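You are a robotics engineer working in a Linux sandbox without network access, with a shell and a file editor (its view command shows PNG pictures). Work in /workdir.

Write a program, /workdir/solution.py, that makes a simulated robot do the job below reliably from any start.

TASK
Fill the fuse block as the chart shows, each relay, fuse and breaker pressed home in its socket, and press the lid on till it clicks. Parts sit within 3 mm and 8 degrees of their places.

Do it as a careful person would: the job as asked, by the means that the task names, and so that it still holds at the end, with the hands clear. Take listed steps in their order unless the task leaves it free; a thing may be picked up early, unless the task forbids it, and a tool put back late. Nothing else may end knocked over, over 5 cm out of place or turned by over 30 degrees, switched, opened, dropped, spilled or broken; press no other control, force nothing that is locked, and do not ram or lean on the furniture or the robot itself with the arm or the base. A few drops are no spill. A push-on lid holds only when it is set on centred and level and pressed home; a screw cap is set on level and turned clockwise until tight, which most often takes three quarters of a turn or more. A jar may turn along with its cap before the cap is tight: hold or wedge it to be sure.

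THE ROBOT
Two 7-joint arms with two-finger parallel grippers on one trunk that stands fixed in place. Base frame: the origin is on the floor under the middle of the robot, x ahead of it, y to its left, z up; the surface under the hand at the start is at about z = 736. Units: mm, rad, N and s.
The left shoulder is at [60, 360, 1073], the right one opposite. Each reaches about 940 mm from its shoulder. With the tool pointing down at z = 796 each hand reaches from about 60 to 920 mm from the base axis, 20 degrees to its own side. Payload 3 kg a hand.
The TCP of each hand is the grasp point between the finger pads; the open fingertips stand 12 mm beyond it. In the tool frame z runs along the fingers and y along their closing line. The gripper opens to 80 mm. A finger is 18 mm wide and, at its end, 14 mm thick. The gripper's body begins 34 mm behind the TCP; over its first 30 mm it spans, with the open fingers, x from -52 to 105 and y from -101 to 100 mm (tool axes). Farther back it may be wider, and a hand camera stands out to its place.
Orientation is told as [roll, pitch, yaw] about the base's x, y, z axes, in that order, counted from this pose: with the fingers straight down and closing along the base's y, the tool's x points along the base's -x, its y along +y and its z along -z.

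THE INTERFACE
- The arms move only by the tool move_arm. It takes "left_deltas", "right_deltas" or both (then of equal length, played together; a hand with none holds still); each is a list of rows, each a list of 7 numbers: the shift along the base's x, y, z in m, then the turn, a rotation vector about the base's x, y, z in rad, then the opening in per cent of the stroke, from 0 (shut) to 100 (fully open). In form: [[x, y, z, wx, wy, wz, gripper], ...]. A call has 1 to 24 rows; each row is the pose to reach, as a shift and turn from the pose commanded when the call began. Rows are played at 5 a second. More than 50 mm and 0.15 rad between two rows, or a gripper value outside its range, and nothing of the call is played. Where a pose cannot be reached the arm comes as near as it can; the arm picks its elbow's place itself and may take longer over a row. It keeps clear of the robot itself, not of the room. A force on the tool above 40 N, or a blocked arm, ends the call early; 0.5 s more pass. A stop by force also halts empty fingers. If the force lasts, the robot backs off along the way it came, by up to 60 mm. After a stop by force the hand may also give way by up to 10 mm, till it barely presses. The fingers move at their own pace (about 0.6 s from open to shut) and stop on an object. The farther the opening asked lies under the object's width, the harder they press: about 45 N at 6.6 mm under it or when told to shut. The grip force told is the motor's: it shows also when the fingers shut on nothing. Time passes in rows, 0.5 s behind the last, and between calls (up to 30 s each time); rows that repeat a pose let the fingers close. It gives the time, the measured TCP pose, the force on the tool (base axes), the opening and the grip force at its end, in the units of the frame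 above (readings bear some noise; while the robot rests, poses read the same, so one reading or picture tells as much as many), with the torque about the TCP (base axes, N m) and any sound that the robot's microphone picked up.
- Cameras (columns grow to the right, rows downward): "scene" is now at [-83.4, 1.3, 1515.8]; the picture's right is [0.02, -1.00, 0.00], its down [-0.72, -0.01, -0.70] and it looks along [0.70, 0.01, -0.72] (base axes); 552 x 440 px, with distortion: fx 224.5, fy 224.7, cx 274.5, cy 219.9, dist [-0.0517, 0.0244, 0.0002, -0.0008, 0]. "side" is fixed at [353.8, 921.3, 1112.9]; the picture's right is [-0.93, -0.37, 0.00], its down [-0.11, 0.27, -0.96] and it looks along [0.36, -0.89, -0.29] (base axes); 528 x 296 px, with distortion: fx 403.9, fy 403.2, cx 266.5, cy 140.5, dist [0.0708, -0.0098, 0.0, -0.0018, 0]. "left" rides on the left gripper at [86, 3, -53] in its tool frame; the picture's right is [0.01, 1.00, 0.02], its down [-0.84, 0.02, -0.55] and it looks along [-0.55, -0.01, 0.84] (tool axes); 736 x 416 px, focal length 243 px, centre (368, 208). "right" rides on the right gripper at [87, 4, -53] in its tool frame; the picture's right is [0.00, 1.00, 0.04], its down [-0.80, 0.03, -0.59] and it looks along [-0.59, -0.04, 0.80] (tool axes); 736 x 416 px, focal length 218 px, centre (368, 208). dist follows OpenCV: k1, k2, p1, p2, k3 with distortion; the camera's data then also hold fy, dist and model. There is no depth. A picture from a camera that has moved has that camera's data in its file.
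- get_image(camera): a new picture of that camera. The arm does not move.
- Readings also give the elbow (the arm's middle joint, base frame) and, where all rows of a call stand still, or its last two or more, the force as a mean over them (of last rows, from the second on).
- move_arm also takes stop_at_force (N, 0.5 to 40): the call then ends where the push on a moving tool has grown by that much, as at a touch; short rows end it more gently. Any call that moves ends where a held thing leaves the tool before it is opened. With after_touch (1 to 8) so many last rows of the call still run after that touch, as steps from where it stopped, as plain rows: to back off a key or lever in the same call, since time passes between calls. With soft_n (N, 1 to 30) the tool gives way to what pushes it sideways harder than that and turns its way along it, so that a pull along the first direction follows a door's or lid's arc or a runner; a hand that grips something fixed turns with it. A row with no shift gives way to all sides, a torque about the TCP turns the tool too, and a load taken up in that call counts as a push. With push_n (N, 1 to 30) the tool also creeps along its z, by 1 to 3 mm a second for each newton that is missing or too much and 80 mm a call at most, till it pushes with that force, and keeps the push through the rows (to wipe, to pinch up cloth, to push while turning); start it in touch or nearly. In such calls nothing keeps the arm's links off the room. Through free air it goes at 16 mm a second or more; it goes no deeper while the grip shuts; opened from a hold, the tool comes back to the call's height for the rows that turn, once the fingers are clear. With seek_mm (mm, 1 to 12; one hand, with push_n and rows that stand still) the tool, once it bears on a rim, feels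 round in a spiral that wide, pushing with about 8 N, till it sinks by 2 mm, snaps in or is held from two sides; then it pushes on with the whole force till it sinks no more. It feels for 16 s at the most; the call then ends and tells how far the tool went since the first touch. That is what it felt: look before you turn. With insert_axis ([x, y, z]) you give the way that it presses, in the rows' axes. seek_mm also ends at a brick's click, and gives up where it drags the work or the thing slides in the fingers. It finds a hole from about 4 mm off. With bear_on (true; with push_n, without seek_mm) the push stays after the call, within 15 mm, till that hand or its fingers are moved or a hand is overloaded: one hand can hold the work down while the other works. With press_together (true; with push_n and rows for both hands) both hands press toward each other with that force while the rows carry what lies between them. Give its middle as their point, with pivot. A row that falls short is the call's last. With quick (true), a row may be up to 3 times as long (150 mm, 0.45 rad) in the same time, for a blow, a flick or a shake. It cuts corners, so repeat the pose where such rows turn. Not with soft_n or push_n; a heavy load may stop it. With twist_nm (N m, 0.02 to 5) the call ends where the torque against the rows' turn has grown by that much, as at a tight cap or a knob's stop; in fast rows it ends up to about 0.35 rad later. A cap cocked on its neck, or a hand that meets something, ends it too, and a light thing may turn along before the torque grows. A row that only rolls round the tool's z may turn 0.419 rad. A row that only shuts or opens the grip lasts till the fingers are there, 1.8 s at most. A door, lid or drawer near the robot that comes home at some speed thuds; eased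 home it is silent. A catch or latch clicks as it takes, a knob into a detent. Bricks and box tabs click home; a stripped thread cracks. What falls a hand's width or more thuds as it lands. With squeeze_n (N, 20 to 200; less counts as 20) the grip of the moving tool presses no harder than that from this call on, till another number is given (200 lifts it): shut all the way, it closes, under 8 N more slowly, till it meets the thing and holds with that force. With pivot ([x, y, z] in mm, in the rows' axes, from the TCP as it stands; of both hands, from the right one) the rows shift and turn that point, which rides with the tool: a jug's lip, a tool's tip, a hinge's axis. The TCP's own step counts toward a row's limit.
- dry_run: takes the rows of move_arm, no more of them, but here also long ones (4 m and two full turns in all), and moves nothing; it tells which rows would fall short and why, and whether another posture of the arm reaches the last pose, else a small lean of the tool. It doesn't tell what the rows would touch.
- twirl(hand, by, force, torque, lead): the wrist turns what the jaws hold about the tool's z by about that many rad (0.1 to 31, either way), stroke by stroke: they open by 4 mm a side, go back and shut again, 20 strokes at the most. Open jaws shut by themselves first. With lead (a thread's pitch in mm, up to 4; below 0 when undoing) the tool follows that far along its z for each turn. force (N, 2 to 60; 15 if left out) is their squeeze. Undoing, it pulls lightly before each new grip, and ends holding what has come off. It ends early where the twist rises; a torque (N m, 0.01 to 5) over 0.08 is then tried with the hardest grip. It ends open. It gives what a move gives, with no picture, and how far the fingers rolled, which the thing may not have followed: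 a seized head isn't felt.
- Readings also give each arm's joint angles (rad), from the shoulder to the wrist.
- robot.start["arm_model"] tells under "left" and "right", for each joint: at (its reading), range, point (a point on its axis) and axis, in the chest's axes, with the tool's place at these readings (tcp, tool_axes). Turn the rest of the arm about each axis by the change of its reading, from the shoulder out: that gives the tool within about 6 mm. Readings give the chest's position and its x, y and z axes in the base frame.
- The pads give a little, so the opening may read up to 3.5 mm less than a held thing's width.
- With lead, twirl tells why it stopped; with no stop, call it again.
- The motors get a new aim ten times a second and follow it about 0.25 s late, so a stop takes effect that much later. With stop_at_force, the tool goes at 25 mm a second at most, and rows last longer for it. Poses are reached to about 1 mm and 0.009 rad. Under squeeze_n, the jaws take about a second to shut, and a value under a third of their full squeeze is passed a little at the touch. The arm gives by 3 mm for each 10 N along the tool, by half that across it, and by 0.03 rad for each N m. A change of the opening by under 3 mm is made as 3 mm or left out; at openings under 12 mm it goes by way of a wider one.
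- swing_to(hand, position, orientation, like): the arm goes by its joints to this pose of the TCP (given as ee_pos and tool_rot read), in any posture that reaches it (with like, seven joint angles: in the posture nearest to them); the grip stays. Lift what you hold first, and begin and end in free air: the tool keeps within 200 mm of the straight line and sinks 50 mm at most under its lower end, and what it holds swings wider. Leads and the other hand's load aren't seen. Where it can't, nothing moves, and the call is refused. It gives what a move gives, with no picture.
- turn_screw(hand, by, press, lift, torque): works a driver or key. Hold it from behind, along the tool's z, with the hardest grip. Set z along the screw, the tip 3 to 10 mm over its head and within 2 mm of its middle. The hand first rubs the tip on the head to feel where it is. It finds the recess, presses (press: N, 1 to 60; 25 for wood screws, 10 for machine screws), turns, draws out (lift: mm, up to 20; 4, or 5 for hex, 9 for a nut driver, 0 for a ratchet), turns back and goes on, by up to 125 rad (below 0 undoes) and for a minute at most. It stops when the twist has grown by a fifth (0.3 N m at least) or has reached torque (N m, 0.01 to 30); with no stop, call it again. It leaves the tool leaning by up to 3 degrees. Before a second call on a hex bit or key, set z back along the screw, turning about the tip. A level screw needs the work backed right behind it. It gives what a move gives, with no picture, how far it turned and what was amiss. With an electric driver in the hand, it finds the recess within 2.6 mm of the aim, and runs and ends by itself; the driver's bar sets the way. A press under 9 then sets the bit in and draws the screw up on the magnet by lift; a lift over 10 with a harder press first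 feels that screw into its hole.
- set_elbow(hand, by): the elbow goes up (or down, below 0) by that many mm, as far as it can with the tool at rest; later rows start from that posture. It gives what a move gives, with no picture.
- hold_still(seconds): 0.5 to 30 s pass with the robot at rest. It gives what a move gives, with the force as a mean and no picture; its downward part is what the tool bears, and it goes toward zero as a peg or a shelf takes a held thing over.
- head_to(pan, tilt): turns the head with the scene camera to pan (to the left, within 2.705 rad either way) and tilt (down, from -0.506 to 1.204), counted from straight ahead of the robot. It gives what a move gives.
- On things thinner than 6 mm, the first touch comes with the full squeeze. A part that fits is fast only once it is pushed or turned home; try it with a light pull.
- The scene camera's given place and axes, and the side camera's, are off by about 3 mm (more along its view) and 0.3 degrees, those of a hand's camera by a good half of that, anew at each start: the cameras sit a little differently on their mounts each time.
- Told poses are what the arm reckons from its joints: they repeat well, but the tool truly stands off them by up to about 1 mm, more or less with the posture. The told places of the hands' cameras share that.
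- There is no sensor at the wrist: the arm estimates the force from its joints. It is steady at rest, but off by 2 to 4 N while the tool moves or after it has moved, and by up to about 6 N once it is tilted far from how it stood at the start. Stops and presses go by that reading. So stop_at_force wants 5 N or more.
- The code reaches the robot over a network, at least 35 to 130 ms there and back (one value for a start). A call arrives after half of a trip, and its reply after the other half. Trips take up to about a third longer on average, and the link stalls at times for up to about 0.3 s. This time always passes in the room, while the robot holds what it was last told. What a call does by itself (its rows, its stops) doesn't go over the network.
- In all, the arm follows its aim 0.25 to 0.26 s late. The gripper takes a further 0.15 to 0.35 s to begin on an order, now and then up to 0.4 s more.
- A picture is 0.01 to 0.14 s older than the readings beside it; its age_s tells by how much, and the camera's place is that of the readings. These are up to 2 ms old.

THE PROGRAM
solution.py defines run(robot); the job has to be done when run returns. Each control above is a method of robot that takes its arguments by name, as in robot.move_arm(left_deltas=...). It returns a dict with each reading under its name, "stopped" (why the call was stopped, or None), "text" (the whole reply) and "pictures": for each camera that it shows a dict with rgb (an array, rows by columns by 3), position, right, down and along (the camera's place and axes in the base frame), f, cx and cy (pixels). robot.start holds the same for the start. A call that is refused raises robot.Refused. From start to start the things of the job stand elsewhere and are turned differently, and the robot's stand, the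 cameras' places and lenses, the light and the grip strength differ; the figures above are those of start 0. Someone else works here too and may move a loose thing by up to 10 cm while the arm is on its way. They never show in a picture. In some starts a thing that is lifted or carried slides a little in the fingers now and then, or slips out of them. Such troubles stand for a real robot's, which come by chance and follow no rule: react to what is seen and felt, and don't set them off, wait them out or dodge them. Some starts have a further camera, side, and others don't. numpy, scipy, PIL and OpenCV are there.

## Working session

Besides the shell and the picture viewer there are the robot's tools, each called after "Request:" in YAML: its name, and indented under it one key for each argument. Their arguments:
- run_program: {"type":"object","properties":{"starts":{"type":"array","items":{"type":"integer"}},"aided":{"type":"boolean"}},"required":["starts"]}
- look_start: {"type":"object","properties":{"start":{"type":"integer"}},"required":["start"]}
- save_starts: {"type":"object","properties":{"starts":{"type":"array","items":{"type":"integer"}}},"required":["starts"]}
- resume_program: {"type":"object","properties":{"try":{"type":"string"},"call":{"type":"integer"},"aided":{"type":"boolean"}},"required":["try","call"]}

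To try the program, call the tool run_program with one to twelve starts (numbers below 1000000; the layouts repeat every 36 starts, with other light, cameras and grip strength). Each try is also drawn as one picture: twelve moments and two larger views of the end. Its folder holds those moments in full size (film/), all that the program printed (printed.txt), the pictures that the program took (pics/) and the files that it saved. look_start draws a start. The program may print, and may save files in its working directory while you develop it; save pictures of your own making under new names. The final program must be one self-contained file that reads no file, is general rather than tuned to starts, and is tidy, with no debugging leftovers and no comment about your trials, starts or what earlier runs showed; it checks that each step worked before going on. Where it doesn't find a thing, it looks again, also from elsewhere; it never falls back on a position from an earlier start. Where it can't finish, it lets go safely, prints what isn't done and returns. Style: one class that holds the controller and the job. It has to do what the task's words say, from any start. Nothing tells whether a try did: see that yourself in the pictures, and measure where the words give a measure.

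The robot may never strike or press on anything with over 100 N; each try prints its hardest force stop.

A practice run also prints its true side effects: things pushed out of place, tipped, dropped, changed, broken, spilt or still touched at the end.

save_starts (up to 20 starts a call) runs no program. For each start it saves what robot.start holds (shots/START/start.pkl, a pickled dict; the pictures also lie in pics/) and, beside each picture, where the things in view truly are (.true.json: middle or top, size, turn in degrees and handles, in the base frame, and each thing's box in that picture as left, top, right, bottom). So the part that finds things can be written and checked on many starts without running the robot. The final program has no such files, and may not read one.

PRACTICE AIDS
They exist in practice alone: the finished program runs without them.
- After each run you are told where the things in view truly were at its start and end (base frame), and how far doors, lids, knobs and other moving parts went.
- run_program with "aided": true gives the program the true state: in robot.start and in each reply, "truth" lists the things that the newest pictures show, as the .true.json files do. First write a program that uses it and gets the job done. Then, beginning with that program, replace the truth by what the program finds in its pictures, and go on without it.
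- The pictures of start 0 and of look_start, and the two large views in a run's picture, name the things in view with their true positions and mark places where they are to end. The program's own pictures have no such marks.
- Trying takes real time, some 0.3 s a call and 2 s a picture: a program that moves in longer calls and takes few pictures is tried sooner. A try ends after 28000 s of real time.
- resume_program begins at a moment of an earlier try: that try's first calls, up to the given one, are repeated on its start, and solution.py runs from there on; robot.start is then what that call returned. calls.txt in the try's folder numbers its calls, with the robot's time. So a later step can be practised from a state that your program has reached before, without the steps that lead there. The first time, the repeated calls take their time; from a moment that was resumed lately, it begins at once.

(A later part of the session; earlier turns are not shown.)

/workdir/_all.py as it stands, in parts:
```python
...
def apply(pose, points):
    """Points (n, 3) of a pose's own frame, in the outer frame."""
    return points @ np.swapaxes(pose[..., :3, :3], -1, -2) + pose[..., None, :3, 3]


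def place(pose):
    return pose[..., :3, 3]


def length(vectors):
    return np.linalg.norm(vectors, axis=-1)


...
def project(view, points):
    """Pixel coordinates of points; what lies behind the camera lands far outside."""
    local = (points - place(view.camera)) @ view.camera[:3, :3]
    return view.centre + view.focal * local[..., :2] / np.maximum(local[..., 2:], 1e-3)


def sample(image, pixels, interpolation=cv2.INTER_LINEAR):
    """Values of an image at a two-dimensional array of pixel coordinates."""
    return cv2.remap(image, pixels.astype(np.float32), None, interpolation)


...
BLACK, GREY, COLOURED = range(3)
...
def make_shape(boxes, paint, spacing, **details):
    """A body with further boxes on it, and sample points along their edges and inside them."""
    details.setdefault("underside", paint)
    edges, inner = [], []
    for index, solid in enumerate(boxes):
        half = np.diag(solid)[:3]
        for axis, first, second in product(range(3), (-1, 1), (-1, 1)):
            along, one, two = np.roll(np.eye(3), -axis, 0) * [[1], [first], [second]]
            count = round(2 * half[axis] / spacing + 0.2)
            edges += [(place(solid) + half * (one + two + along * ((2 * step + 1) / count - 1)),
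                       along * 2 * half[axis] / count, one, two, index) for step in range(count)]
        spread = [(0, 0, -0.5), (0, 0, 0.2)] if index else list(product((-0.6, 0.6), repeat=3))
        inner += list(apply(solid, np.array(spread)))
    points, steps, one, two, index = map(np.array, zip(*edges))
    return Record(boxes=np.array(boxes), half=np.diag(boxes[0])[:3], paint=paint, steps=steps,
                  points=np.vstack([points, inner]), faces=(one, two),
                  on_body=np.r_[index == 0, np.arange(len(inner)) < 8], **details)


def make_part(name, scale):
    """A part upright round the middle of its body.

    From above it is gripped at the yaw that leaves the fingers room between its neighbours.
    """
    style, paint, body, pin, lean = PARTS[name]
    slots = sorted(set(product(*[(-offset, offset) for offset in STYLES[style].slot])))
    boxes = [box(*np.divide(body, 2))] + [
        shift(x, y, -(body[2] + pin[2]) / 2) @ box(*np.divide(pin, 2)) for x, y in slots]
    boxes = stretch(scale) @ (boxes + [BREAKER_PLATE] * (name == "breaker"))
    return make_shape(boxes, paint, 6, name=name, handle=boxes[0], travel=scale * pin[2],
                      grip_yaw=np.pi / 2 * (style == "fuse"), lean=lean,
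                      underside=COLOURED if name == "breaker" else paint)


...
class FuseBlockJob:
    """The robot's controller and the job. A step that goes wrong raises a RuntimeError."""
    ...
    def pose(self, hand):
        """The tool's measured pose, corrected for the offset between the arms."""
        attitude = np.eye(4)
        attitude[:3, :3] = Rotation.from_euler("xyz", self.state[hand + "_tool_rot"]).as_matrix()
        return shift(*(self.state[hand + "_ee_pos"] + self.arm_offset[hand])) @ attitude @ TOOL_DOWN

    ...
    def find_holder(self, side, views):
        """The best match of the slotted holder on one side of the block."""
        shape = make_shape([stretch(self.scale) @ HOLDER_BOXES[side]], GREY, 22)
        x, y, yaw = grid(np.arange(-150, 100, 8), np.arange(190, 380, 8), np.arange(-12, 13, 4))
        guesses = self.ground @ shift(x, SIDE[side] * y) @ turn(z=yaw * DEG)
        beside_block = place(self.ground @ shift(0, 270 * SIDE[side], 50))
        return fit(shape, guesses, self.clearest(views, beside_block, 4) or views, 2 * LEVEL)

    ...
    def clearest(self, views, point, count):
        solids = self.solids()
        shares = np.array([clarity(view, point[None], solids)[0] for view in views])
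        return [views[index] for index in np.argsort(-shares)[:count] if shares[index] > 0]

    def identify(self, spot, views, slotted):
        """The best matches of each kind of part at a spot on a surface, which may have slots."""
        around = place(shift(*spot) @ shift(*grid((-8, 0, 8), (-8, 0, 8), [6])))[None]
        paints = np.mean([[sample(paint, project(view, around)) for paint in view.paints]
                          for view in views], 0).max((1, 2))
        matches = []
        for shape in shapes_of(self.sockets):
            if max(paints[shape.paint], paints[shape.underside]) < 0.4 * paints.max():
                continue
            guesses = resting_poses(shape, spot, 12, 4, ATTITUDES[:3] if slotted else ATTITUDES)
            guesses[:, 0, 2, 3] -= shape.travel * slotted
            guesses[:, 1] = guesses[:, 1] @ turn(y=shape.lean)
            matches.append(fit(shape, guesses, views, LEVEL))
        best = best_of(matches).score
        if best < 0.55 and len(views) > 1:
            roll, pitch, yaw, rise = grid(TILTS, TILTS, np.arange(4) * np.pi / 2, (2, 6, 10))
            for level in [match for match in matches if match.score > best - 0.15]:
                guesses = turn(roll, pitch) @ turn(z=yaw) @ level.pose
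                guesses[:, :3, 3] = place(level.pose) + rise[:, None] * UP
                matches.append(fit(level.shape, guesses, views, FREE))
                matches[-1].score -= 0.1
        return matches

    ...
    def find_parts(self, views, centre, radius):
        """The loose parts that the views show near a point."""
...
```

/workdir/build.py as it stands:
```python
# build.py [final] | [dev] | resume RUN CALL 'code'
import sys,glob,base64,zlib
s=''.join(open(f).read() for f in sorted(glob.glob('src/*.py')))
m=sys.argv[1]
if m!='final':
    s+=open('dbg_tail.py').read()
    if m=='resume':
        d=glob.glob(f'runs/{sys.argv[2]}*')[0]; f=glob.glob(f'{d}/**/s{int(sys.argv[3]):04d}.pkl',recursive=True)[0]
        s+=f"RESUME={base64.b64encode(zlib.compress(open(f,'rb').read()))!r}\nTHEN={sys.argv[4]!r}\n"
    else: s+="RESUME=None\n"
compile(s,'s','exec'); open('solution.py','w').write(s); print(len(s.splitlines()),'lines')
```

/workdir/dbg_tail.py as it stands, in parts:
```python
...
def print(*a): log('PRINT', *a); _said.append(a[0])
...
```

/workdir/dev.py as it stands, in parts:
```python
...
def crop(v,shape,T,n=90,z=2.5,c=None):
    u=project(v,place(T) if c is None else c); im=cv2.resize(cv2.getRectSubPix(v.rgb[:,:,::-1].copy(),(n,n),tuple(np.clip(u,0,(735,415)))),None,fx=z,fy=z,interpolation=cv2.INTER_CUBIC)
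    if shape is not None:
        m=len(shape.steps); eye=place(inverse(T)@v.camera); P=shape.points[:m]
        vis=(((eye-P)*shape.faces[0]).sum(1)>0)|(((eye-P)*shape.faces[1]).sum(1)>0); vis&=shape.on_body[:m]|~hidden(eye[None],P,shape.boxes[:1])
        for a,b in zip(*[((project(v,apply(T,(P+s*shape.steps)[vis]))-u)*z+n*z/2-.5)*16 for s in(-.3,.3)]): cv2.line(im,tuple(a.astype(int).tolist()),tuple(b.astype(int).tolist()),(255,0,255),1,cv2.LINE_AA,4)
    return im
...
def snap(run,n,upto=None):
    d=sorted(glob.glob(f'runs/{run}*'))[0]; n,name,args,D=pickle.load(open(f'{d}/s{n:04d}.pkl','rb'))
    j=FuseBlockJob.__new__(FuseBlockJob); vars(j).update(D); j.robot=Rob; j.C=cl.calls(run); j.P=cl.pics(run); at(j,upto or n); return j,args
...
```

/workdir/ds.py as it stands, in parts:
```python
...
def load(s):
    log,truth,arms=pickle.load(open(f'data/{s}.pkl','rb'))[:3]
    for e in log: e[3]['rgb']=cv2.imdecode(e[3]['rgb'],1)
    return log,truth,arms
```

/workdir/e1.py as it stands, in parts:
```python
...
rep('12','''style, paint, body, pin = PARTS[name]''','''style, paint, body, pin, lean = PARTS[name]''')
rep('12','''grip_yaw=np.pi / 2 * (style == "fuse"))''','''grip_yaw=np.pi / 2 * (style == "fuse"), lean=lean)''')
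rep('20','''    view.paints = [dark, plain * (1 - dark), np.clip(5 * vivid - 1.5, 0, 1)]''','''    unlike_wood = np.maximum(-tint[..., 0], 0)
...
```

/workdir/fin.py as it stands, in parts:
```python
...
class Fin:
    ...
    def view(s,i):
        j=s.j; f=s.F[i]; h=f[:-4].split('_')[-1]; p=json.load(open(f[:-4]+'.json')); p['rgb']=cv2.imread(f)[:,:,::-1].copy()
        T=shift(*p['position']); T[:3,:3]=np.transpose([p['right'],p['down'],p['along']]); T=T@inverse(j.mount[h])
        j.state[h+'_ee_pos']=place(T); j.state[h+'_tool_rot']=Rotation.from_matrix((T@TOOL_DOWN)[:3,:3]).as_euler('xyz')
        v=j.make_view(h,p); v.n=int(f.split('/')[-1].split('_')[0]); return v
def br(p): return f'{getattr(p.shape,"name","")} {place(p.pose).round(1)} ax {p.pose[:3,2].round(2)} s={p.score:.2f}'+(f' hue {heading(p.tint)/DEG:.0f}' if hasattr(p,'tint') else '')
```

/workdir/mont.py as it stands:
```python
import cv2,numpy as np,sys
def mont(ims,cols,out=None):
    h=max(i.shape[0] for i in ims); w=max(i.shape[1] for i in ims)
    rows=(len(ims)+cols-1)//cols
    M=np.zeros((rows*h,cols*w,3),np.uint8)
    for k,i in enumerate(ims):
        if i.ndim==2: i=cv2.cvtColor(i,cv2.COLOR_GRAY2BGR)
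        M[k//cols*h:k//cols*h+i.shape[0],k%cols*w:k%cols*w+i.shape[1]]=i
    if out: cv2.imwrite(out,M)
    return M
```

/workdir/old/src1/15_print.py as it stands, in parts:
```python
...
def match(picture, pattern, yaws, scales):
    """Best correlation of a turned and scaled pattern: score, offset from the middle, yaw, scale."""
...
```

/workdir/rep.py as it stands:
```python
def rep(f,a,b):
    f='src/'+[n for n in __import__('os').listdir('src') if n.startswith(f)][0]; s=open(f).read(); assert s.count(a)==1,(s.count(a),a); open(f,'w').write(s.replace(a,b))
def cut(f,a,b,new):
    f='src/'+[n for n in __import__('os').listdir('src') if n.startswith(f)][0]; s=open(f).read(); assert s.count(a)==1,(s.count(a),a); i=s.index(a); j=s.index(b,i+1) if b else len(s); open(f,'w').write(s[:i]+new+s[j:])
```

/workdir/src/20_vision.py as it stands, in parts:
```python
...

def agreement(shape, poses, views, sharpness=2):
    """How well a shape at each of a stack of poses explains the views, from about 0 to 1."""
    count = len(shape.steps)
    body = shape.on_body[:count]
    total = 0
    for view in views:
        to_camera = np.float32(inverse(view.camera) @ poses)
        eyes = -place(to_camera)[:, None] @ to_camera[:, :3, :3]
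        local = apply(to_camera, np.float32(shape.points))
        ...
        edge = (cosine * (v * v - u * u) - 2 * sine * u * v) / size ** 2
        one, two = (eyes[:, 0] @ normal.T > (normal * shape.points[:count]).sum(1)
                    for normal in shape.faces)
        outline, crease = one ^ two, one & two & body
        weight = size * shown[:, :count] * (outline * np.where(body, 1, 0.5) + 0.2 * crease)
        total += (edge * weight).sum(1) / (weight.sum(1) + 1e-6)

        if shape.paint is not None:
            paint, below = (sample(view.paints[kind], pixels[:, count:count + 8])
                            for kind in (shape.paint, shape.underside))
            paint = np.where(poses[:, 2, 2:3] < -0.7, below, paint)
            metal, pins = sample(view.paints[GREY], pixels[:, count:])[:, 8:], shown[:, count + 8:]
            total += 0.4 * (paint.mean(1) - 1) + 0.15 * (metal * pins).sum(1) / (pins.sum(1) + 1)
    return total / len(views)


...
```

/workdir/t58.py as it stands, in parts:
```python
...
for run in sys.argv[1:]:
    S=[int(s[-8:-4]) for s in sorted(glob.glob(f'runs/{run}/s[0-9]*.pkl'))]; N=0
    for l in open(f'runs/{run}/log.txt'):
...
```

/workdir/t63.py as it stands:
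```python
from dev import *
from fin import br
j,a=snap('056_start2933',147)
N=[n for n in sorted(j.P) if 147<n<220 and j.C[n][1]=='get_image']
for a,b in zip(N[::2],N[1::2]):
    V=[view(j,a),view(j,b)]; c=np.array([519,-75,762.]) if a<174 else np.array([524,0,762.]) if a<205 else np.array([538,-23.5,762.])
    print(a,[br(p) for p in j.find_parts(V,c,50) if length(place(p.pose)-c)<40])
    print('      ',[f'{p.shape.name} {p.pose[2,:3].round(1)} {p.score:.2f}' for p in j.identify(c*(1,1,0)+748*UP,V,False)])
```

```bash
cd /workdir && python - <<'E'
from rep import *
rep('12','''    details.setdefault("underside", paint)
''','')
rep('12','''lean=lean,
                      underside=COLOURED if name == "breaker" else paint)''','lean=lean)')
rep('50','GREY, 22)','GREY, 22, name="holder")')
rep('50','''            if max(paints[shape.paint], paints[shape.underside]) < 0.4 * paints.max():''','''            if paints[shape.paint] < 0.4 * paints.max() and shape.name != "breaker":''')
cut('20','            paint, below = (','            metal, pins','''            paint = (breaker_paint(shape, poses, view) if shape.name == "breaker"
                     else sample(view.paints[shape.paint], pixels[:, count:count + 8]))
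''')
rep('20','''def agreement(''','''def breaker_paint(shape, poses, view):
    """Samples of the paint on a breaker's upper face, can or plate. Its sides mirror the table."""
    up = poses[:, None, 2, :3]
    up = np.sign(up) * np.eye(3)[np.abs(up).argmax(-1)]
    face = np.where(up, up * shape.half, shape.points[len(shape.steps):][:8])
    pixels = project(view, apply(poses, face))
    plate, can = (sample(view.paints[kind], pixels) for kind in (COLOURED, GREY))
    return np.where(up[..., 2] < 0, plate, can)


def agreement(''')
E
python t63.py; python t61.py | grep -v edges | cut -c1-250 | tail -6; ls t*.py | tr '\n' ' '; cat ds.py; ls data 2>/dev/null | head -50
```

```text
150 ['breaker [519.2 -75.3 760.3] ax [ 0. -0. -1.] s=0.46 hue 18']
       ['fuse [0. 0. 1.] 0.20', 'breaker [ 0.  0. -1.] 0.46', 'breaker [-0.  0. -1.] 0.40']
154 ['breaker [519.4 -74.8 760.3] ax [ 0. -0. -1.] s=0.51 hue 19']
       ['fuse [0. 0. 1.] 0.24', 'breaker [ 0.  0. -1.] 0.50', 'breaker [-0.  0. -1.] 0.42']
158 ['breaker [519.  -75.4 760.3] ax [ 0. -0. -1.] s=0.50 hue 17']
       ['fuse [0. 1. 0.] 0.18', 'breaker [ 0.  0. -1.] 0.50', 'breaker [-0.  0. -1.] 0.41']
177 ['breaker [524.8   0.3 761.9] ax [1.   0.02 0.  ] s=0.54 hue 138']
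       ['large relay [ 0.  0. -1.] -0.13', 'small relay [ 0.  0. -1.] 0.24', 'fuse [0. 1. 0.] 0.11', 'breaker [0. 1. 0.] 0.54', 'breaker [ 0.  1. -0.] 0.46']
181 ['breaker [525.5   0.4 761.9] ax [1.   0.05 0.  ] s=0.54 hue 140']
       ['large relay [-1.  0.  0.] -0.08', 'small relay [ 0.  0. -1.] 0.22', 'fuse [0. 1. 0.] 0.21', 'breaker [0. 1. 0.] 0.54', 'breaker [-0.  1.  0.] 0.45']
185 ['breaker [524.3   0.4 761.9] ax [1.   0.02 0.  ] s=0.51 hue 84']
       ['large relay [ 0.  0. -1.] -0.12', 'small relay [ 0.  0. -1.] 0.20', 'fuse [0. 1. 0.] 0.10', 'breaker [0. 1. 0.] 0.51', 'breaker [ 0.  1. -0.] 0.43']
189 ['breaker [524.3   0.3 761.9] ax [1.   0.03 0.  ] s=0.52 hue 48']
       ['large relay [0. 1. 0.] -0.13', 'small relay [ 0.  0. -1.] 0.20', 'fuse [0. 1. 0.] 0.19', 'breaker [0. 1. 0.] 0.52', 'breaker [ 0.  1. -0.] 0.42']
208 ['breaker [538.7 -23.5 761.9] ax [ 1.   -0.01  0.  ] s=0.51 hue 22']
       ['large relay [-1.  0.  0.] -0.15', 'small relay [ 0.  0. -1.] 0.19', 'fuse [0. 1. 0.] 0.19', 'breaker [0. 1. 0.] 0.51', 'breaker [-0.  1. -0.] 0.41']
212 ['breaker [539.3 -23.3 761.9] ax [ 1.   -0.04  0.  ] s=0.52 hue 19']
       ['large relay [0. 1. 0.] -0.12', 'small relay [ 0.  0. -1.] 0.18', 'fuse [0. 1. 0.] 0.20', 'breaker [0. 1. 0.] 0.52', 'breaker [-0.  1.  0.] 0.43']
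216 ['breaker [539.1 -23.7 761.9] ax [ 1. -0.  0.] s=0.54 hue 140']
       ['large relay [ 0.  0. -1.] -0.12', 'small relay [ 0.  0. -1.] 0.26', 'fuse [0. 1. 0.] 0.14', 'breaker [0. 1. 0.] 0.54', 'breaker [-0.  1. -0.] 0.42']
861 883 odd 0.95 [ 611.29 -155.91  751.33] [883, 879, 877]
    ['fuse [ 609.2 -155.   758.3] ax [ 0.  0. -1.] s=0.20', 'breaker [ 609.3 -156.5  760.6] ax [ 0.  0. -1.] s=0.34', 'fuse [ 609.8 -155.8  763.5] ax [-0.11  0.1  -0.99] s=0.09', 'breaker [ 609.4 -156.2  760.9] ax [-0.02 -0.   -1.  ] s=0.25']
933 952 odd 0.94 [ 611.29 -155.91  751.33] [950, 944, 946]
    ['fuse [ 608.6 -155.5  758.3] ax [ 0.  0. -1.] s=0.23', 'breaker [ 608.9 -156.1  760.6] ax [-0. -0. -1.] s=0.32', 'fuse [ 607.9 -155.5  762.5] ax [-0.05 -0.07 -1.  ] s=0.19', 'breaker [ 609.1 -156.1  760.4] ax [ 0.03 -0.02 -1.  ] s=0.23']
986 1005 odd 0.9 [ 608.67 -159.25  751.33] [1003, 999]
    ['large relay [ 620.  -153.6  761.2] ax [-1.   -0.08  0.  ] s=-0.13', 'small relay [ 612.6 -149.4  769. ] ax [0. 0. 1.] s=-0.15', 'fuse [ 609.3 -156.   758.3] ax [-0. -0. -1.] s=0.15', 'breaker [ 609.7 -157.5  760.6] ax [-0. -0. -1.] s=0.29', 'fu
t1.py t10.py t11.py t12.py t13.py t14.py t15.py t16.py t17.py t18.py t19.py t2.py t20.py t21.py t22.py t23.py t24.py t25.py t26.py t27.py t28.py t29.py t3.py t30.py t31.py t32.py t33.py t34.py t35.py t36.py t37.py t38.py t39.py t4.py t40.py t41.py t42.py t43.py t44.py t45.py t46.py t47.py t48.py t49.py t5.py t50.py t51.py t52.py t53.py t54.py t55.py t56.py t57.py t58.py t59.py t6.py t60.py t61.py t62.py t63.py t64.py t7.py t8.py t9.py top.py tr.py import pickle,glob,cv2,numpy as np
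from mont import mont
def load(s):
    log,truth,arms=pickle.load(open(f'data/{s}.pkl','rb'))[:3]
    for e in log: e[3]['rgb']=cv2.imdecode(e[3]['rgb'],1)
    return log,truth,arms
10.cal
10.pkl
16.pkl
19.pkl
2.cal
2.pkl
23.cal
23.pkl
25.cal
25.pkl
3.pkl
blk.pkl
j1173.pkl
j988.pkl
w0.pkl
w1.pkl
w10.pkl
w11.pkl
w12.pkl
w13.pkl
w14.pkl
w15.pkl
w16.pkl
w17.pkl
w18.pkl
w19.pkl
w2.pkl
w20.pkl
w21.pkl
w22.pkl
w23.pkl
w24.pkl
w25.pkl
w26.pkl
w27.pkl
w28.pkl
w29.pkl
w3.pkl
w30.pkl
w31.pkl
w32.pkl
w33.pkl
w34.pkl
w35.pkl
w4.pkl
w5.pkl
w6.pkl
w7.pkl
w8.pkl
w9.pkl
```

```bash
cd /workdir && for f in t64.py t57.py t56.py; do echo "## $f"; cat $f; done; ls shots | tr '\n' ' '; ls runs | tail -50 | tr '\n' ' '; grep -l "data/w" t*.py
```

```text
## t64.py
from dev import *
import re
for d in sorted(glob.glob('runs/02[5678]_*')):
    run=d[5:]; L=open(d+'/log.txt').read().splitlines(); S=sorted(glob.glob(d+'/s0*.pkl'))
    if len(S)<6 or not any('large relay slipped' in l for l in L): continue
    j,_=snap(run,int(S[4][-8:-4])); w=27.6*j.scale
    for i,l in enumerate(L):
        if not(l.startswith('PRINT') and 'large relay slipped' in l): continue
        h='left' if 'left hand' in l else 'right'
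        n=int(L[i+2].split('#')[1].split()[0])
        K=[k for k in range(n-12,n+1) if j.C[k][1]!='get_image']
        last=max(k for k in K if abs(j.C[k][3][h+'_opening']-w)<2.5 and j.C[k][3][h+'_grip_force']>15)
        print(run[4:],h[0],end=' ')
        for k in(last,last+1):
            at(j,k); print(j.C[k][1][0],(place(j.pose(h))-j.ground[2,3]*UP).round().astype(int),'z',j.pose(h)[:3,2].round(1),'y',j.pose(h)[:2,1].round(1),f"F{j.state[h+'_grip_force']:.0f}",(j.state['stopped'] or '')[11:17],j.state.get('heard') or '',end=' | ')
        seen=[]
        for m in L[:i]: seen+=[np.array(b[1].split(),float) for b in re.finditer(r'large relay \[([^\]]*)\][^>]*score=0\.[4-9]',m)]
        for m in L[i:]:
            c=[np.array(b[1].split(),float) for b in re.finditer(r'large relay \[([^\]]*)\][^>]*score=0\.[5-9]',m)]
            c=[x for x in c if length(np.array(seen)-x).min()>12]
            if c: print('->',(c[0]-place(j.pose(h)))[:2].round().astype(int),end=''); break
        print()
## t57.py
from dev import *
run='049_start2492'
j,_=snap(run,77)
P=np.array([756.5,-215,735.2])
V=[view(j,k) for k in sorted(j.P) if k<=70 and j.C[k][1]=='get_image']
V=V[1:20:2]+V[22:]
print([v.n for v in V])
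pts=top_points(j.surfaces[0],3)+3*UP; solids=j.solids()
odd=oddness(V,pts,solids); un=ndimage.gaussian_filter(odd,1.3)*(length(pts-P)<40)
while un.max()>0.55:
    spot=pts.reshape(-1,3)[(un+0.01*ndimage.uniform_filter(odd,9)).argmax()]; un[length(pts-spot)<15]=0
    for p in j.identify(spot-3*UP,j.clearest(V,spot,3),False):
        b=odd[covered(pts,boxes_of([p])[:1])]; a=odd[covered(pts,boxes_of([p]))]
        print(spot,p.shape.name,place(p.pose),round(p.score,2),'body',b.mean().round(2),(b-.6).sum().round(1),'all',(a-.6).sum().round(1))
## t56.py
from dev import *
run='049_start2492'
S=sorted(glob.glob(f'runs/{run}/s0*.pkl')); n=[int(s[-8:-4]) for s in S if int(s[-8:-4])>=77][0]
j,_=snap(run,n)
P=np.array([756.5,-215,735.2]); ims=[]
pts=top_points(j.surfaces[0],3)+3*UP; near=length(pts-P)<20
for lo,hi in((0,70),(919,940)):
    V=[view(j,k) for k in sorted(j.P) if lo<=k<=hi and j.C[k][1]=='get_image']
    odd=ndimage.gaussian_filter(oddness(V,pts,j.solids()),1.3); print('odd',odd[near].max())
    for v in j.clearest(V,P,4):
        w=clarity(v,pts,j.solids()); c=sample(v.colour,project(v,pts)); u=np.median(c[w>0],0); f=np.median(c[length(pts-P)<8],0)
        print(v.n,v.hand,'w',clarity(v,P[None],j.solids())[0].round(2),'wood',u,'fuse',f,'odd',oddness([v],pts,j.solids())[length(pts-P)<8].mean().round(2), v.rgb[tuple(project(v,P+(0,8,3))[::-1].astype(int))])
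        ims.append(crop(v,None,shift(*P),n=110,z=2.2))
cv2.imwrite('v/y.png',np.vstack([np.hstack(ims[:4]),np.hstack(ims[4:8])]))
0 1 10 100 1001 101 102 103 104 105 106 107 108 109 11 110 111 112 113 114 115 116 117 1173 118 119 12 120 121 122 123 124 125 126 127 128 129 13 130 131 132 133 134 135 136 137 138 139 14 140 141 142 143 144 145 146 147 148 149 15 150 151 152 153 154 155 156 157 1572 158 159 16 160 161 162 163 164 165 166 167 168 169 17 170 171 172 173 174 175 176 177 178 179 18 180 181 182 183 184 185 186 187 188 189 19 190 191 192 193 194 195 196 197 198 199 2 20 21 22 23 2348 24 25 26 27 28 2859 29 2933 3 30 31 32 33 34 35 36 4 5 500023 6 7 72 8 9 988 033_start988 040_start360 041_start360 042_start44 043_start1456 043_start1497 043_start1535 043_start1572 043_start1610 043_start1648 043_start1685 045_start1572 046_start1824 046_start1867 046_start1905 046_start1942 046_start1944 046_start1981 046_start2018 047_start2163 047_start2200 047_start2237 047_start2274 047_start2311 047_start2348 047_start2401 049_start2348 049_start2492 050_start2528 050_start2569 050_start2610 050_start2654 050_start2673 050_start2710 050_start2747 051_start2784 051_start2822 051_start2859 051_start2896 051_start2933 051_start2971 051_start3008 053_start2859 054_start2859 055_start2673 055_start2933 056_start2673 056_start2822 056_start2933 056_start2971 
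```

```bash
cd /workdir && grep -l "'w'\|f'w{\|\"w" t*.py | tr '\n' ' '; ls -t $(grep -l "'w'\|f'w{" t*.py) | head -3; cat $(ls -t $(grep -l "'w'\|f'w{" t*.py) | head -1); python - <<'E'
import ds,collections
log,truth,_=ds.load('w3'); print(collections.Counter((e[0] if isinstance(e[0],str) else e[0][0]) for e in log)); print(truth[0] if isinstance(truth,list) else list(truth.items())[0])
E
```

```text
t56.py t56.py
from dev import *
run='049_start2492'
S=sorted(glob.glob(f'runs/{run}/s0*.pkl')); n=[int(s[-8:-4]) for s in S if int(s[-8:-4])>=77][0]
j,_=snap(run,n)
P=np.array([756.5,-215,735.2]); ims=[]
pts=top_points(j.surfaces[0],3)+3*UP; near=length(pts-P)<20
for lo,hi in((0,70),(919,940)):
    V=[view(j,k) for k in sorted(j.P) if lo<=k<=hi and j.C[k][1]=='get_image']
    odd=ndimage.gaussian_filter(oddness(V,pts,j.solids()),1.3); print('odd',odd[near].max())
    for v in j.clearest(V,P,4):
        w=clarity(v,pts,j.solids()); c=sample(v.colour,project(v,pts)); u=np.median(c[w>0],0); f=np.median(c[length(pts-P)<8],0)
        print(v.n,v.hand,'w',clarity(v,P[None],j.solids())[0].round(2),'wood',u,'fuse',f,'odd',oddness([v],pts,j.solids())[length(pts-P)<8].mean().round(2), v.rgb[tuple(project(v,P+(0,8,3))[::-1].astype(int))])
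        ims.append(crop(v,None,shift(*P),n=110,z=2.2))
cv2.imwrite('v/y.png',np.vstack([np.hstack(ims[:4]),np.hstack(ims[4:8])]))Traceback (most recent call last):
  File "<stdin>", line 2, in <module>
  File "/workdir/ds.py", line 5, in load
    for e in log: e[3]['rgb']=cv2.imdecode(e[3]['rgb'],1)
                                           ~~~~^^^^^^^
IndexError: invalid index to scalar variable.
```

```bash
cd /workdir && cat old/src9/*.py > _old9.py && cat > t65.py <<'E'
from dev import *
from fin import br
import _old9 as O, re
def both(j,V,c,r):
    o=O.FuseBlockJob.__new__(O.FuseBlockJob); vars(o).update(vars(j))
    t=time.process_time(); A=o.find_parts(V,c,r); t1=time.process_time(); B=j.find_parts(V,c,r); t2=time.process_time()
    same=lambda p,q:p.shape is q.shape and length(place(p.pose)-place(q.pose))<1.5 and p.pose[:3,2]@q.pose[:3,2]>.99
    out=['-'+br(p) for p in A if not any(same(p,q) for q in B)]+['+'+br(q) for q in B if not any(same(p,q) for p in A)]
    sc=[f'{p.score:.2f}>{q.score:.2f}' for p in A for q in B if same(p,q) and p.shape.name=='breaker']
    return out,sc,len(A),len(B),t1-t,t2-t1
for run in sys.argv[1:]:
  try:
    S=[int(s[-8:-4]) for s in sorted(glob.glob(f'runs/{run}/s[0-9]*.pkl'))]
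    j,_=snap(run,S[3]); K=[k for k in sorted(j.P) if k<=S[3] and j.C[k][1]=='get_image']
    V=[view(j,k) for k in K[1:20:2]+K[22:]]
    out,sc,a,b,t,u=both(j,V,place(j.ground),np.inf); print(run,len(V),a,b,sc,f'{t:.0f}s {u:.0f}s',out,flush=True)
  except Exception as e: print(run,'ERR',repr(e))
E
R=$(for d in runs/0{25,26,27,28,49,56}_*; do [ $(ls $d/s0*.pkl 2>/dev/null | wc -l) -gt 4 ] && basename $d; done); echo $R | wc -w
A=$(echo $R | tr ' ' '\n' | awk 'NR%2'); B=$(echo $R | tr ' ' '\n' | awk 'NR%2==0')
python -c "import dev"; (timeout 560 python t65.py $A > /tmp/a.txt 2>&1 &) ; timeout 560 python t65.py $B > /tmp/b.txt 2>&1; sleep 5; cat /tmp/a.txt /tmp/b.txt | cut -c1-420
```

```text
36
025_start14 20 15 15 ['0.49>0.53', '0.45>0.52'] 57s 63s []
025_start22 20 16 16 ['0.48>0.55', '0.44>0.31'] 68s 76s []
025_start25 20 17 17 ['0.50>0.57', '0.45>0.43'] 89s 94s []
025_start21 20 16 16 ['0.48>0.52'] 70s 82s ['-breaker [ 439.6 -196.1  741.4] ax [ 0.09  1.   -0.02] s=0.42 hue -161', '+breaker [ 439.4 -197.2  739.7] ax [ 0.08  1.   -0.03] s=0.48 hue -168']
025_start24 20 18 20 ['0.60>0.65', '0.55>0.56'] 80s 90s ['+breaker [653.5 150.4 769. ] ax [0. 0. 1.] s=0.33 hue 72', '+breaker [653.9 199.1 770.7] ax [ 1.   -0.04  0.  ] s=0.31 hue 74']
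025_start29 20 22 24 ['0.59>0.65', '0.34>0.43'] 105s 119s ['-breaker [670.1 257.4 796.7] ax [-0.01 -0.98  0.19] s=0.33 hue -133', '+breaker [647.4 436.  774. ] ax [0. 0. 1.] s=0.39 hue 111', '+breaker [669.7 256.3 798.9] ax [-0.03  0.58  0.81] s=0.39 hue -134', '+breaker [650.7 388.1 774. ] ax [0. 0. 1.] s=0.34 hue 104']
```

```bash
cd /workdir && grep -m2 "<breaker" runs/025_start22/log.txt | cut -c1-200; grep -m2 "<breaker" runs/025_start25/log.txt | cut -c1-200; cat > t66.py <<'E'
from dev import *
from fin import br
import re,_old9 as O
rows=[]
for run in ('025_start22','025_start25'):
    S=[int(s[-8:-4]) for s in sorted(glob.glob(f'runs/{run}/s[0-9]*.pkl'))]
    j,_=snap(run,S[3]); K=[k for k in sorted(j.P) if k<=S[3] and j.C[k][1]=='get_image']
    V=[view(j,k) for k in K[1:20:2]+K[22:]]
    for p in [p for p in j.parts if p.shape.name=='breaker'][:2]:
        C=j.clearest(V,place(p.pose),3); print(br(p),[(O.agreement(p.shape,p.pose[None],[v])[0].round(2),agreement(p.shape,p.pose[None],[v])[0].round(2)) for v in C])
        rows.append(np.hstack([crop(v,None,p.pose) for v in (C*3)[:3]]))
cv2.imwrite('/tmp/o.png',np.vstack([np.hstack(rows[:2]),np.hstack((rows[2:]*2)[:2])]))
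E
python t66.py
```

```text
          <breaker [807.7 142.2 743.1] ax[0.4, 0.92, -0.02] hue 27/0.03 score=0.48>
          <breaker [ 744.7 -306.8  743.1] ax[-0.97, -0.24, -0.02] hue 11/0.13 score=0.44>
          <breaker [436.6 209.9 744.3] ax[-0.76, 0.65, -0.02] hue 87/0.02 score=0.50>
          <breaker [739.2 324.8 744.3] ax[0.15, -0.99, -0.02] hue 43/0.02 score=0.45>
breaker [807.7 142.2 743.1] ax [ 0.4   0.92 -0.02] s=0.48 hue 27 [(np.float64(0.45), np.float64(0.55)), (np.float64(0.54), np.float64(0.54)), (np.float64(0.43), np.float64(0.53))]
breaker [ 744.7 -306.8  743.1] ax [-0.97 -0.24 -0.02] s=0.44 hue 11 [(np.float64(0.44), np.float64(0.61))]
breaker [436.6 209.9 744.3] ax [-0.76  0.65 -0.02] s=0.50 hue 87 [(np.float64(0.43), np.float64(0.54)), (np.float64(0.6), np.float64(0.6)), (np.float64(0.46), np.float64(0.56))]
breaker [739.2 324.8 744.3] ax [ 0.15 -0.99 -0.02] s=0.45 hue 43 [(np.float64(0.39), np.float64(0.37)), (np.float64(0.49), np.float64(0.49)), (np.float64(0.46), np.float64(0.42))]
```

View /tmp/o.png

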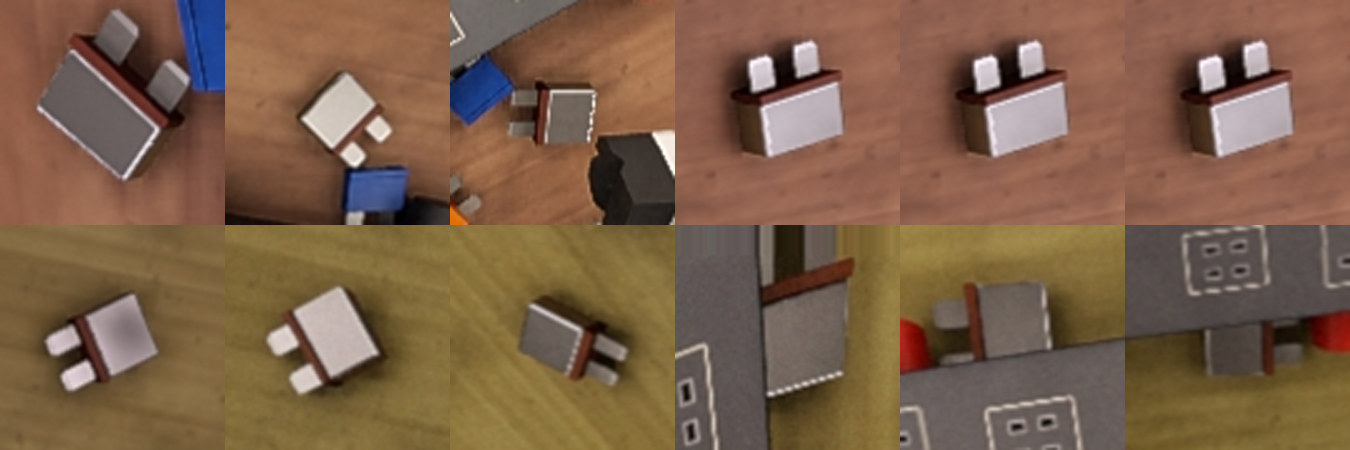

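```bash
cd /workdir && python - <<'E'
from rep import *
cut('20','def breaker_paint','def agreement','''def breaker_paint(shape, poses, view):
    """Samples of how well a breaker's can, or the plate under it, shows its paint.

    Unless it is upright, only its upper face counts: the other ones mirror the table.
    """
    up = poses[:, None, 2, :3]
    up = np.minimum(np.sign(up) * np.eye(3)[np.abs(up).argmax(-1)], (1, 1, 0))
    face = np.where(up, up * shape.half, shape.points[len(shape.steps):][:8])
    pixels = project(view, apply(poses, face))
    plate, can = (sample(view.paints[kind], pixels) for kind in (COLOURED, GREY))
    return np.where(up[..., 2] < 0, plate, can)


''')
E
cat > t67.py <<'E'
import sys; runs=sys.argv[1:]; sys.argv=sys.argv[:1]
from t65 import *
for run in runs:
    S=[int(s[-8:-4]) for s in sorted(glob.glob(f'runs/{run}/s[0-9]*.pkl'))]; N=0; SC=[]; T=np.zeros(2)
    for l in open(f'runs/{run}/log.txt'):
        m=re.match(r' *\d+ #(\d+) +inspect \[(.*?)\] (\d+) (\d+) ->',l)
        if not m or int(m[4])>50: continue
        n=int(m[1]); j,_=snap(run,max(s for s in S if s<=n)); V=[view(j,k) for k in [k for k in sorted(j.P) if k>n and j.C[k][1]=='get_image'][:2]]
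        out,sc,a,b,t,u=both(j,V,np.array(m[2].split(),float),int(m[4])); N+=a; SC+=sc; T+=t,u
        if out: print(run,n,out,flush=True)
    print(run,N,'parts',SC,T,flush=True)
E
python -c "import dev"; (timeout 560 python t67.py 025_start14 025_start21 025_start24 049_start2348 025_start22 > /tmp/a.txt 2>&1 &) ; timeout 560 python t67.py 025_start25 025_start29 049_start2492 056_start2822 > /tmp/b.txt 2>&1; sleep 5; cat /tmp/a.txt /tmp/b.txt | cut -c1-330
```

```text
025_start14 26 parts ['0.66>0.66', '0.61>0.61', '0.66>0.66', '0.70>0.70', '0.76>0.74'] [15.33 18.28]
025_start21 23 parts ['0.72>0.72', '0.63>0.68'] [21.46 25.39]
025_start24 38 parts ['0.69>0.74', '0.62>0.62', '0.78>0.78', '0.69>0.74', '0.64>0.68', '0.73>0.73'] [33.5  40.26]
049_start2348 624 ['-breaker [838.  212.  740.2] ax [ 0.25  0.79 -0.56] s=0.41 hue 30', '+breaker [836.9 206.8 739.7] ax [ 0.3   0.95 -0.02] s=0.57 hue 24']
049_start2348 37 parts ['0.66>0.71', '0.70>0.70', '0.64>0.64', '0.61>0.66', '0.67>0.67', '0.72>0.72'] [25.85 30.09]
025_start22 32 parts ['0.57>0.64', '0.61>0.70', '0.68>0.68', '0.55>0.62', '0.74>0.73', '0.71>0.68'] [22.86 28.58]
025_start25 536 ['+breaker [571.8 568.5 771.6] ax [0. 0. 1.] s=0.37 hue 42', '+breaker [582.8 513.6 771.6] ax [0. 0. 1.] s=0.32 hue 40']
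025_start25 871 ['-breaker [614.3 172.1 788.6] ax [ 0.24 -0.97 -0.02] s=0.33 hue 41', '+breaker [611.6 178.5 788.6] ax [-0.97 -0.24 -0.02] s=0.33 hue 126']
025_start25 965 ['-breaker [597.  206.9 798.7] ax [ 0.21 -0.98  0.  ] s=0.37 hue -3', '+breaker [601.  196.9 798.7] ax [ 0.05 -1.    0.  ] s=0.35 hue -17']
025_start25 1013 ['+breaker [738.5 318.  766. ] ax [0. 0. 1.] s=0.32 hue 174']
025_start25 62 parts ['0.73>0.73', '0.71>0.71', '0.71>0.71', '0.61>0.66', '0.62>0.67', '0.59>0.64', '0.61>0.67', '0.62>0.67', '0.60>0.65', '0.61>0.66', '0.64>0.70', '0.60>0.65', '0.60>0.66', '0.66>0.66', '0.70>0.70', '0.74>0.74', '0.62>0.67', '0.61>0.66', '0.62>0.67'] [150.36 161.35]
025_start29 35 parts ['0.64>0.69', '0.76>0.76', '0.65>0.71', '0.47>0.59', '0.78>0.78'] [48.53 55.39]
049_start2492 774 ['-breaker [787.3 272.  754.2] ax [-0.24 -0.97 -0.02] s=0.34 hue 72', '+breaker [776.1 274.  754.2] ax [-0.97  0.24 -0.02] s=0.32 hue 74']
049_start2492 837 ['-fuse [788.  118.9 745.6] ax [-0.98  0.22  0.  ] s=0.48 hue 46']
```

```bash
cd /workdir && grep -n "#837 " runs/049_start2492/log.txt | cut -c1-260; grep "<fuse" runs/049_start2492/log.txt | head -7 | cut -c1-120; awk 'length>100' src/*.py; python build.py dev && timeout 500 python smoke.py 020_start6 200 | tail -1; grep "Traceback\|Error" /tmp/smoke/log.txt; echo; python build.py final; python -m pyflakes solution.py 2>&1 | head; grep -n "underside" solution.py
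```

```text
424:  1570 #837   attempt left
425:  1570 #837   attempt -> True  (0.0s)
426:  1570 #837   attempt right
427:  1570 #837   attempt -> True  (0.0s)
431:  1570 #837 attempt <fuse [790.8 118.  754.4] ax[0.0, 0.0, 1.0] hue 53/1.00 score=None>
432:  1570 #837  inspect [790.8 118.  754.4] 170 50 -> [<fuse [788.  118.9 745.6] ax[-0.98, 0.22, 0.0] hue 46/0.64 score=0.48>, <fuse [813.1 112.7 742. ] ax[-0.0, 0.0, -1.0] hue 44/0.65 score=0.51>]  (1.5s)
441:  1570 #837 attempt -> False  (5.4s)
          <fuse [ 577.  -105.4  735.2] ax[-0.09, -0.99, 0.05] hue 24/0.68 score=0.66>
          <fuse [ 751.8 -118.5  735.2] ax[0.73, -0.68, 0.05] hue 1/0.83 score=0.66>
          <fuse [598.5 -47.3 735.2] ax[0.99, 0.15, 0.05] hue 127/0.61 score=0.65>
          <fuse [ 513.4 -181.8  737.6] ax[-0.88, 0.47, 0.02] hue 125/0.53 score=0.59>
          <fuse [ 517.3 -112.6  735.2] ax[0.46, 0.89, 0.05] hue -138/0.61 score=0.55>
          <fuse [805.2  37.1 794. ] ax[-0.36, -0.14, 0.92] hue 45/0.60 score=0.47>
          <fuse [ 829.7 -384.3  742. ] ax[0.0, -0.0, -1.0] hue 47/0.67 score=0.43>
1811 lines
2 setbacks; Not in place:

1701 lines
python3.13: No module named pyflakes
879:        """Height of a thing's underside, or of the surface below it if that seems higher."""
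```

```bash
cd /workdir && sed -n 405,470p runs/049_start2492/log.txt | grep -v attempt | cut -c1-230; cat > t68.py <<'E'
from dev import *
from fin import br
run='049_start2492'; n=837
j,_=snap(run,n); V=[view(j,k) for k in [k for k in sorted(j.P) if k>n and j.C[k][1]=='get_image'][:2]]
c=np.array([790.8,118,754.4]); F=j.find_parts(V,c,50); print([br(p) for p in F])
import _all
o=j.identify
def spy(*a):
    r=o(*a); print(a[0],[br(p) for p in r if p.score>.28]); return r
j.identify=spy; j.find_parts(V,c,50)
cv2.imwrite('/tmp/o.png',np.hstack([crop(v,s,F[0].pose,150,2.3,c) for v in V for s in (None,F[0].shape)]))
E
python t68.py
```

```text
  1513 #804   hand_over right [4]
  1525 #810    take left <> [540.2  15.2 851.3] 21.94 -> True 21.0 (0.0s)
  1533 #814   press_home left <small relay [698.4  60.  784.5] ax[0.0, 0.0, 1.0] hue 54/1.00>
  1539 #817    enter left <small relay [698.4  60.  784.5] ax[0.0, 0.0, 1.0] hue 54/1.00> [698.3  60.1 799.9]
         in hand <small relay [-0.2 -0.  15.3] ax[0.0, -0.0, -1.0] width=21.94> 
      #821 push left 6.0 -> False [698.4  60.4 810.1]
      #822 push left 18.0 -> False [699.   59.8 805.3]
  1539 #817    enter -> True  (0.0s)
      #825 snap at [-5.3, 2.5, 17.1]
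  1547 #822    bear_down left -> True [698.5  59.7 802.8] (0.0s)
  1555 #828  inspect [732.4 139.  742. ] 155 50 -> [<fuse [718.8 137.9 745.7] ax[0.48, -0.03, -0.88] hue 46/0.66 score=0.35>, <fuse [787.2 120.1 754.4] ax[0.0, 0.0, 1.0] hue 45/0.68 score=0.39>]  (1.6s)
         
  1559 #832  inspect [787.2 120.1 754.4] 155 50 -> [<fuse [790.8 118.  754.4] ax[0.0, 0.0, 1.0] hue 46/0.64 score=0.52>, <fuse [812.1 112.7 745.6] ax[0.97, -0.26, 0.0] hue 44/0.65 score=0.47>]  (1.3s)
         
  1564 #836  advance <fuse [790.8 118.  754.4] ax[0.0, 0.0, 1.0] hue 46/0.64 score=0.52> <fuse [762.3 -58.4 782.9] ax[0.0, 0.0, 1.0] hue 53/1.00>
  1564 #836  advance RAISED the fuse cannot be reached
PRINT Setback: the fuse cannot be reached.
  1570 #837  inspect [790.8 118.  754.4] 170 50 -> [<fuse [788.  118.9 745.6] ax[-0.98, 0.22, 0.0] hue 46/0.64 score=0.48>, <fuse [813.1 112.7 742. ] ax[-0.0, 0.0, -1.0] hue 44/0.65 score=0.51>]  (1.5s)
         
  1573 #841  advance <fuse [788.  118.9 745.6] ax[-0.98, 0.22, 0.0] hue 46/0.64 score=0.48> <fuse [762.3 -58.4 782.9] ax[0.0, 0.0, 1.0] hue 53/1.00>
  1573 #841  advance RAISED the fuse cannot be reached
PRINT Setback: the fuse cannot be reached.
  1580 #842  inspect [805.2  37.1 794. ] 155 50 -> [<fuse [818.9  40.3 754.4] ax[0.0, 0.0, 1.0] hue 44/0.64 score=0.46>, <fuse [808.6  -0.4 754.4] ax[0.0, 0.0, 1.0] hue 45/0.62 score=0.43>]  (2.1s)
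         
  1583 #846  inspect [808.6  -0.4 754.4] 155 50 -> [<fuse [809.3  -0.5 746.4] ax[-0.26, -0.81, 0.52] hue 46/0.63 score=0.37>, <fuse [821.   42.4 754.4] ax[0.0, 0.0, 1.0] hue 44/0.64 score=0.42>]  (1.8s)
         
  1596 #851  inspect [821.   42.4 754.4] 155 50 -> [<fuse [825.3  45.7 754.4] ax[0.0, 0.0, 1.0] hue 43/0.65 score=0.40>]  (1.9s)
         
  1608 #856  inspect [787.3 272.  754.2] 155 50 -> [<breaker [775.9 274.1 754.2] ax[-0.97, 0.26, -0.02] hue 82/0.07 score=0.37>, <fuse [813.1 302.1 754.4] ax[0.0, 0.0, 1.0] hue 46/0.65 score=0.42>, <small relay [787.4 317.8 760. ]
         
  1613 #860  inspect [813.1 302.1 754.4] 155 50 -> [<small relay [788.3 321.3 756.2] ax[0.98, -0.22, 0.0] hue 79/0.07 score=0.35>, <breaker [786.8 272.6 754.2] ax[-0.23, -0.97, -0.02] hue 83/0.07 score=0.33>]  (2.4s)
         
  1620 #864  inspect [ 868.8 -308.7  785.7] 155 50 -> []  (2.7s)
  1632 #869  inspect [788.3 321.3 756.2] 155 50 -> [<breaker [786.5 318.3 754.2] ax[-0.97, 0.23, -0.02] hue 81/0.07 score=0.33>]  (3.1s)
         
  1643 #874  inspect [ 829.7 -384.3  742. ] 155 50 -> []  (0.5s)
['fuse [813.1 112.7 742. ] ax [-0.  0. -1.] s=0.51 hue 44']
[808.32 114.66 731.5 ] ['large relay [799.3 103.8 745. ] ax [-0.97  0.23  0.  ] s=0.31', 'fuse [813.1 112.7 742. ] ax [-0.  0. -1.] s=0.51', 'breaker [791.2 119.5 744.3] ax [ 0. -0. -1.] s=0.50']
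[785.03 120.48 731.5 ] ['fuse [788.  118.9 745.6] ax [-0.98  0.22  0.  ] s=0.48', 'breaker [791.2 119.4 744.3] ax [ 0. -0. -1.] s=0.50']
```

View /tmp/o.png

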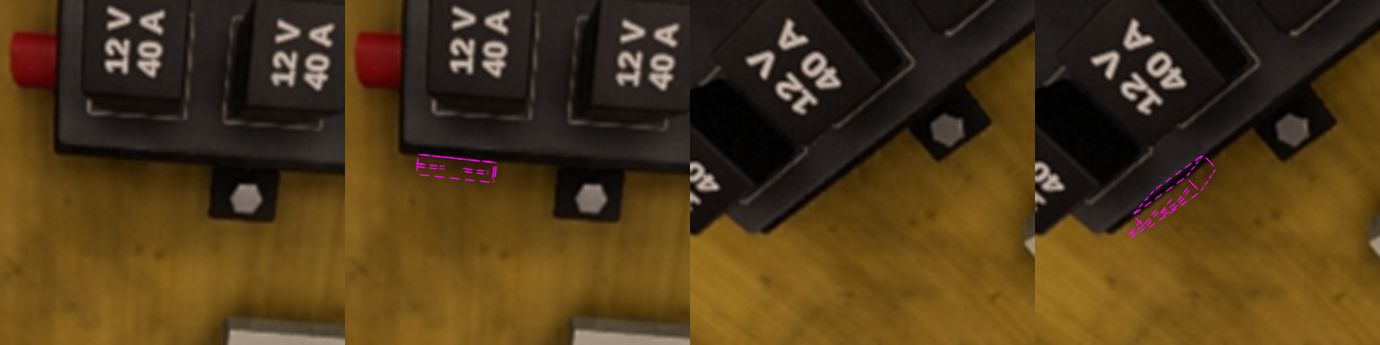

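```bash
cd /workdir && rm -rf old/src10 && cp -r src old/src10 && grep -c "log(" solution.py; grep -n "pickle\|open(" solution.py
```

```text
3
```

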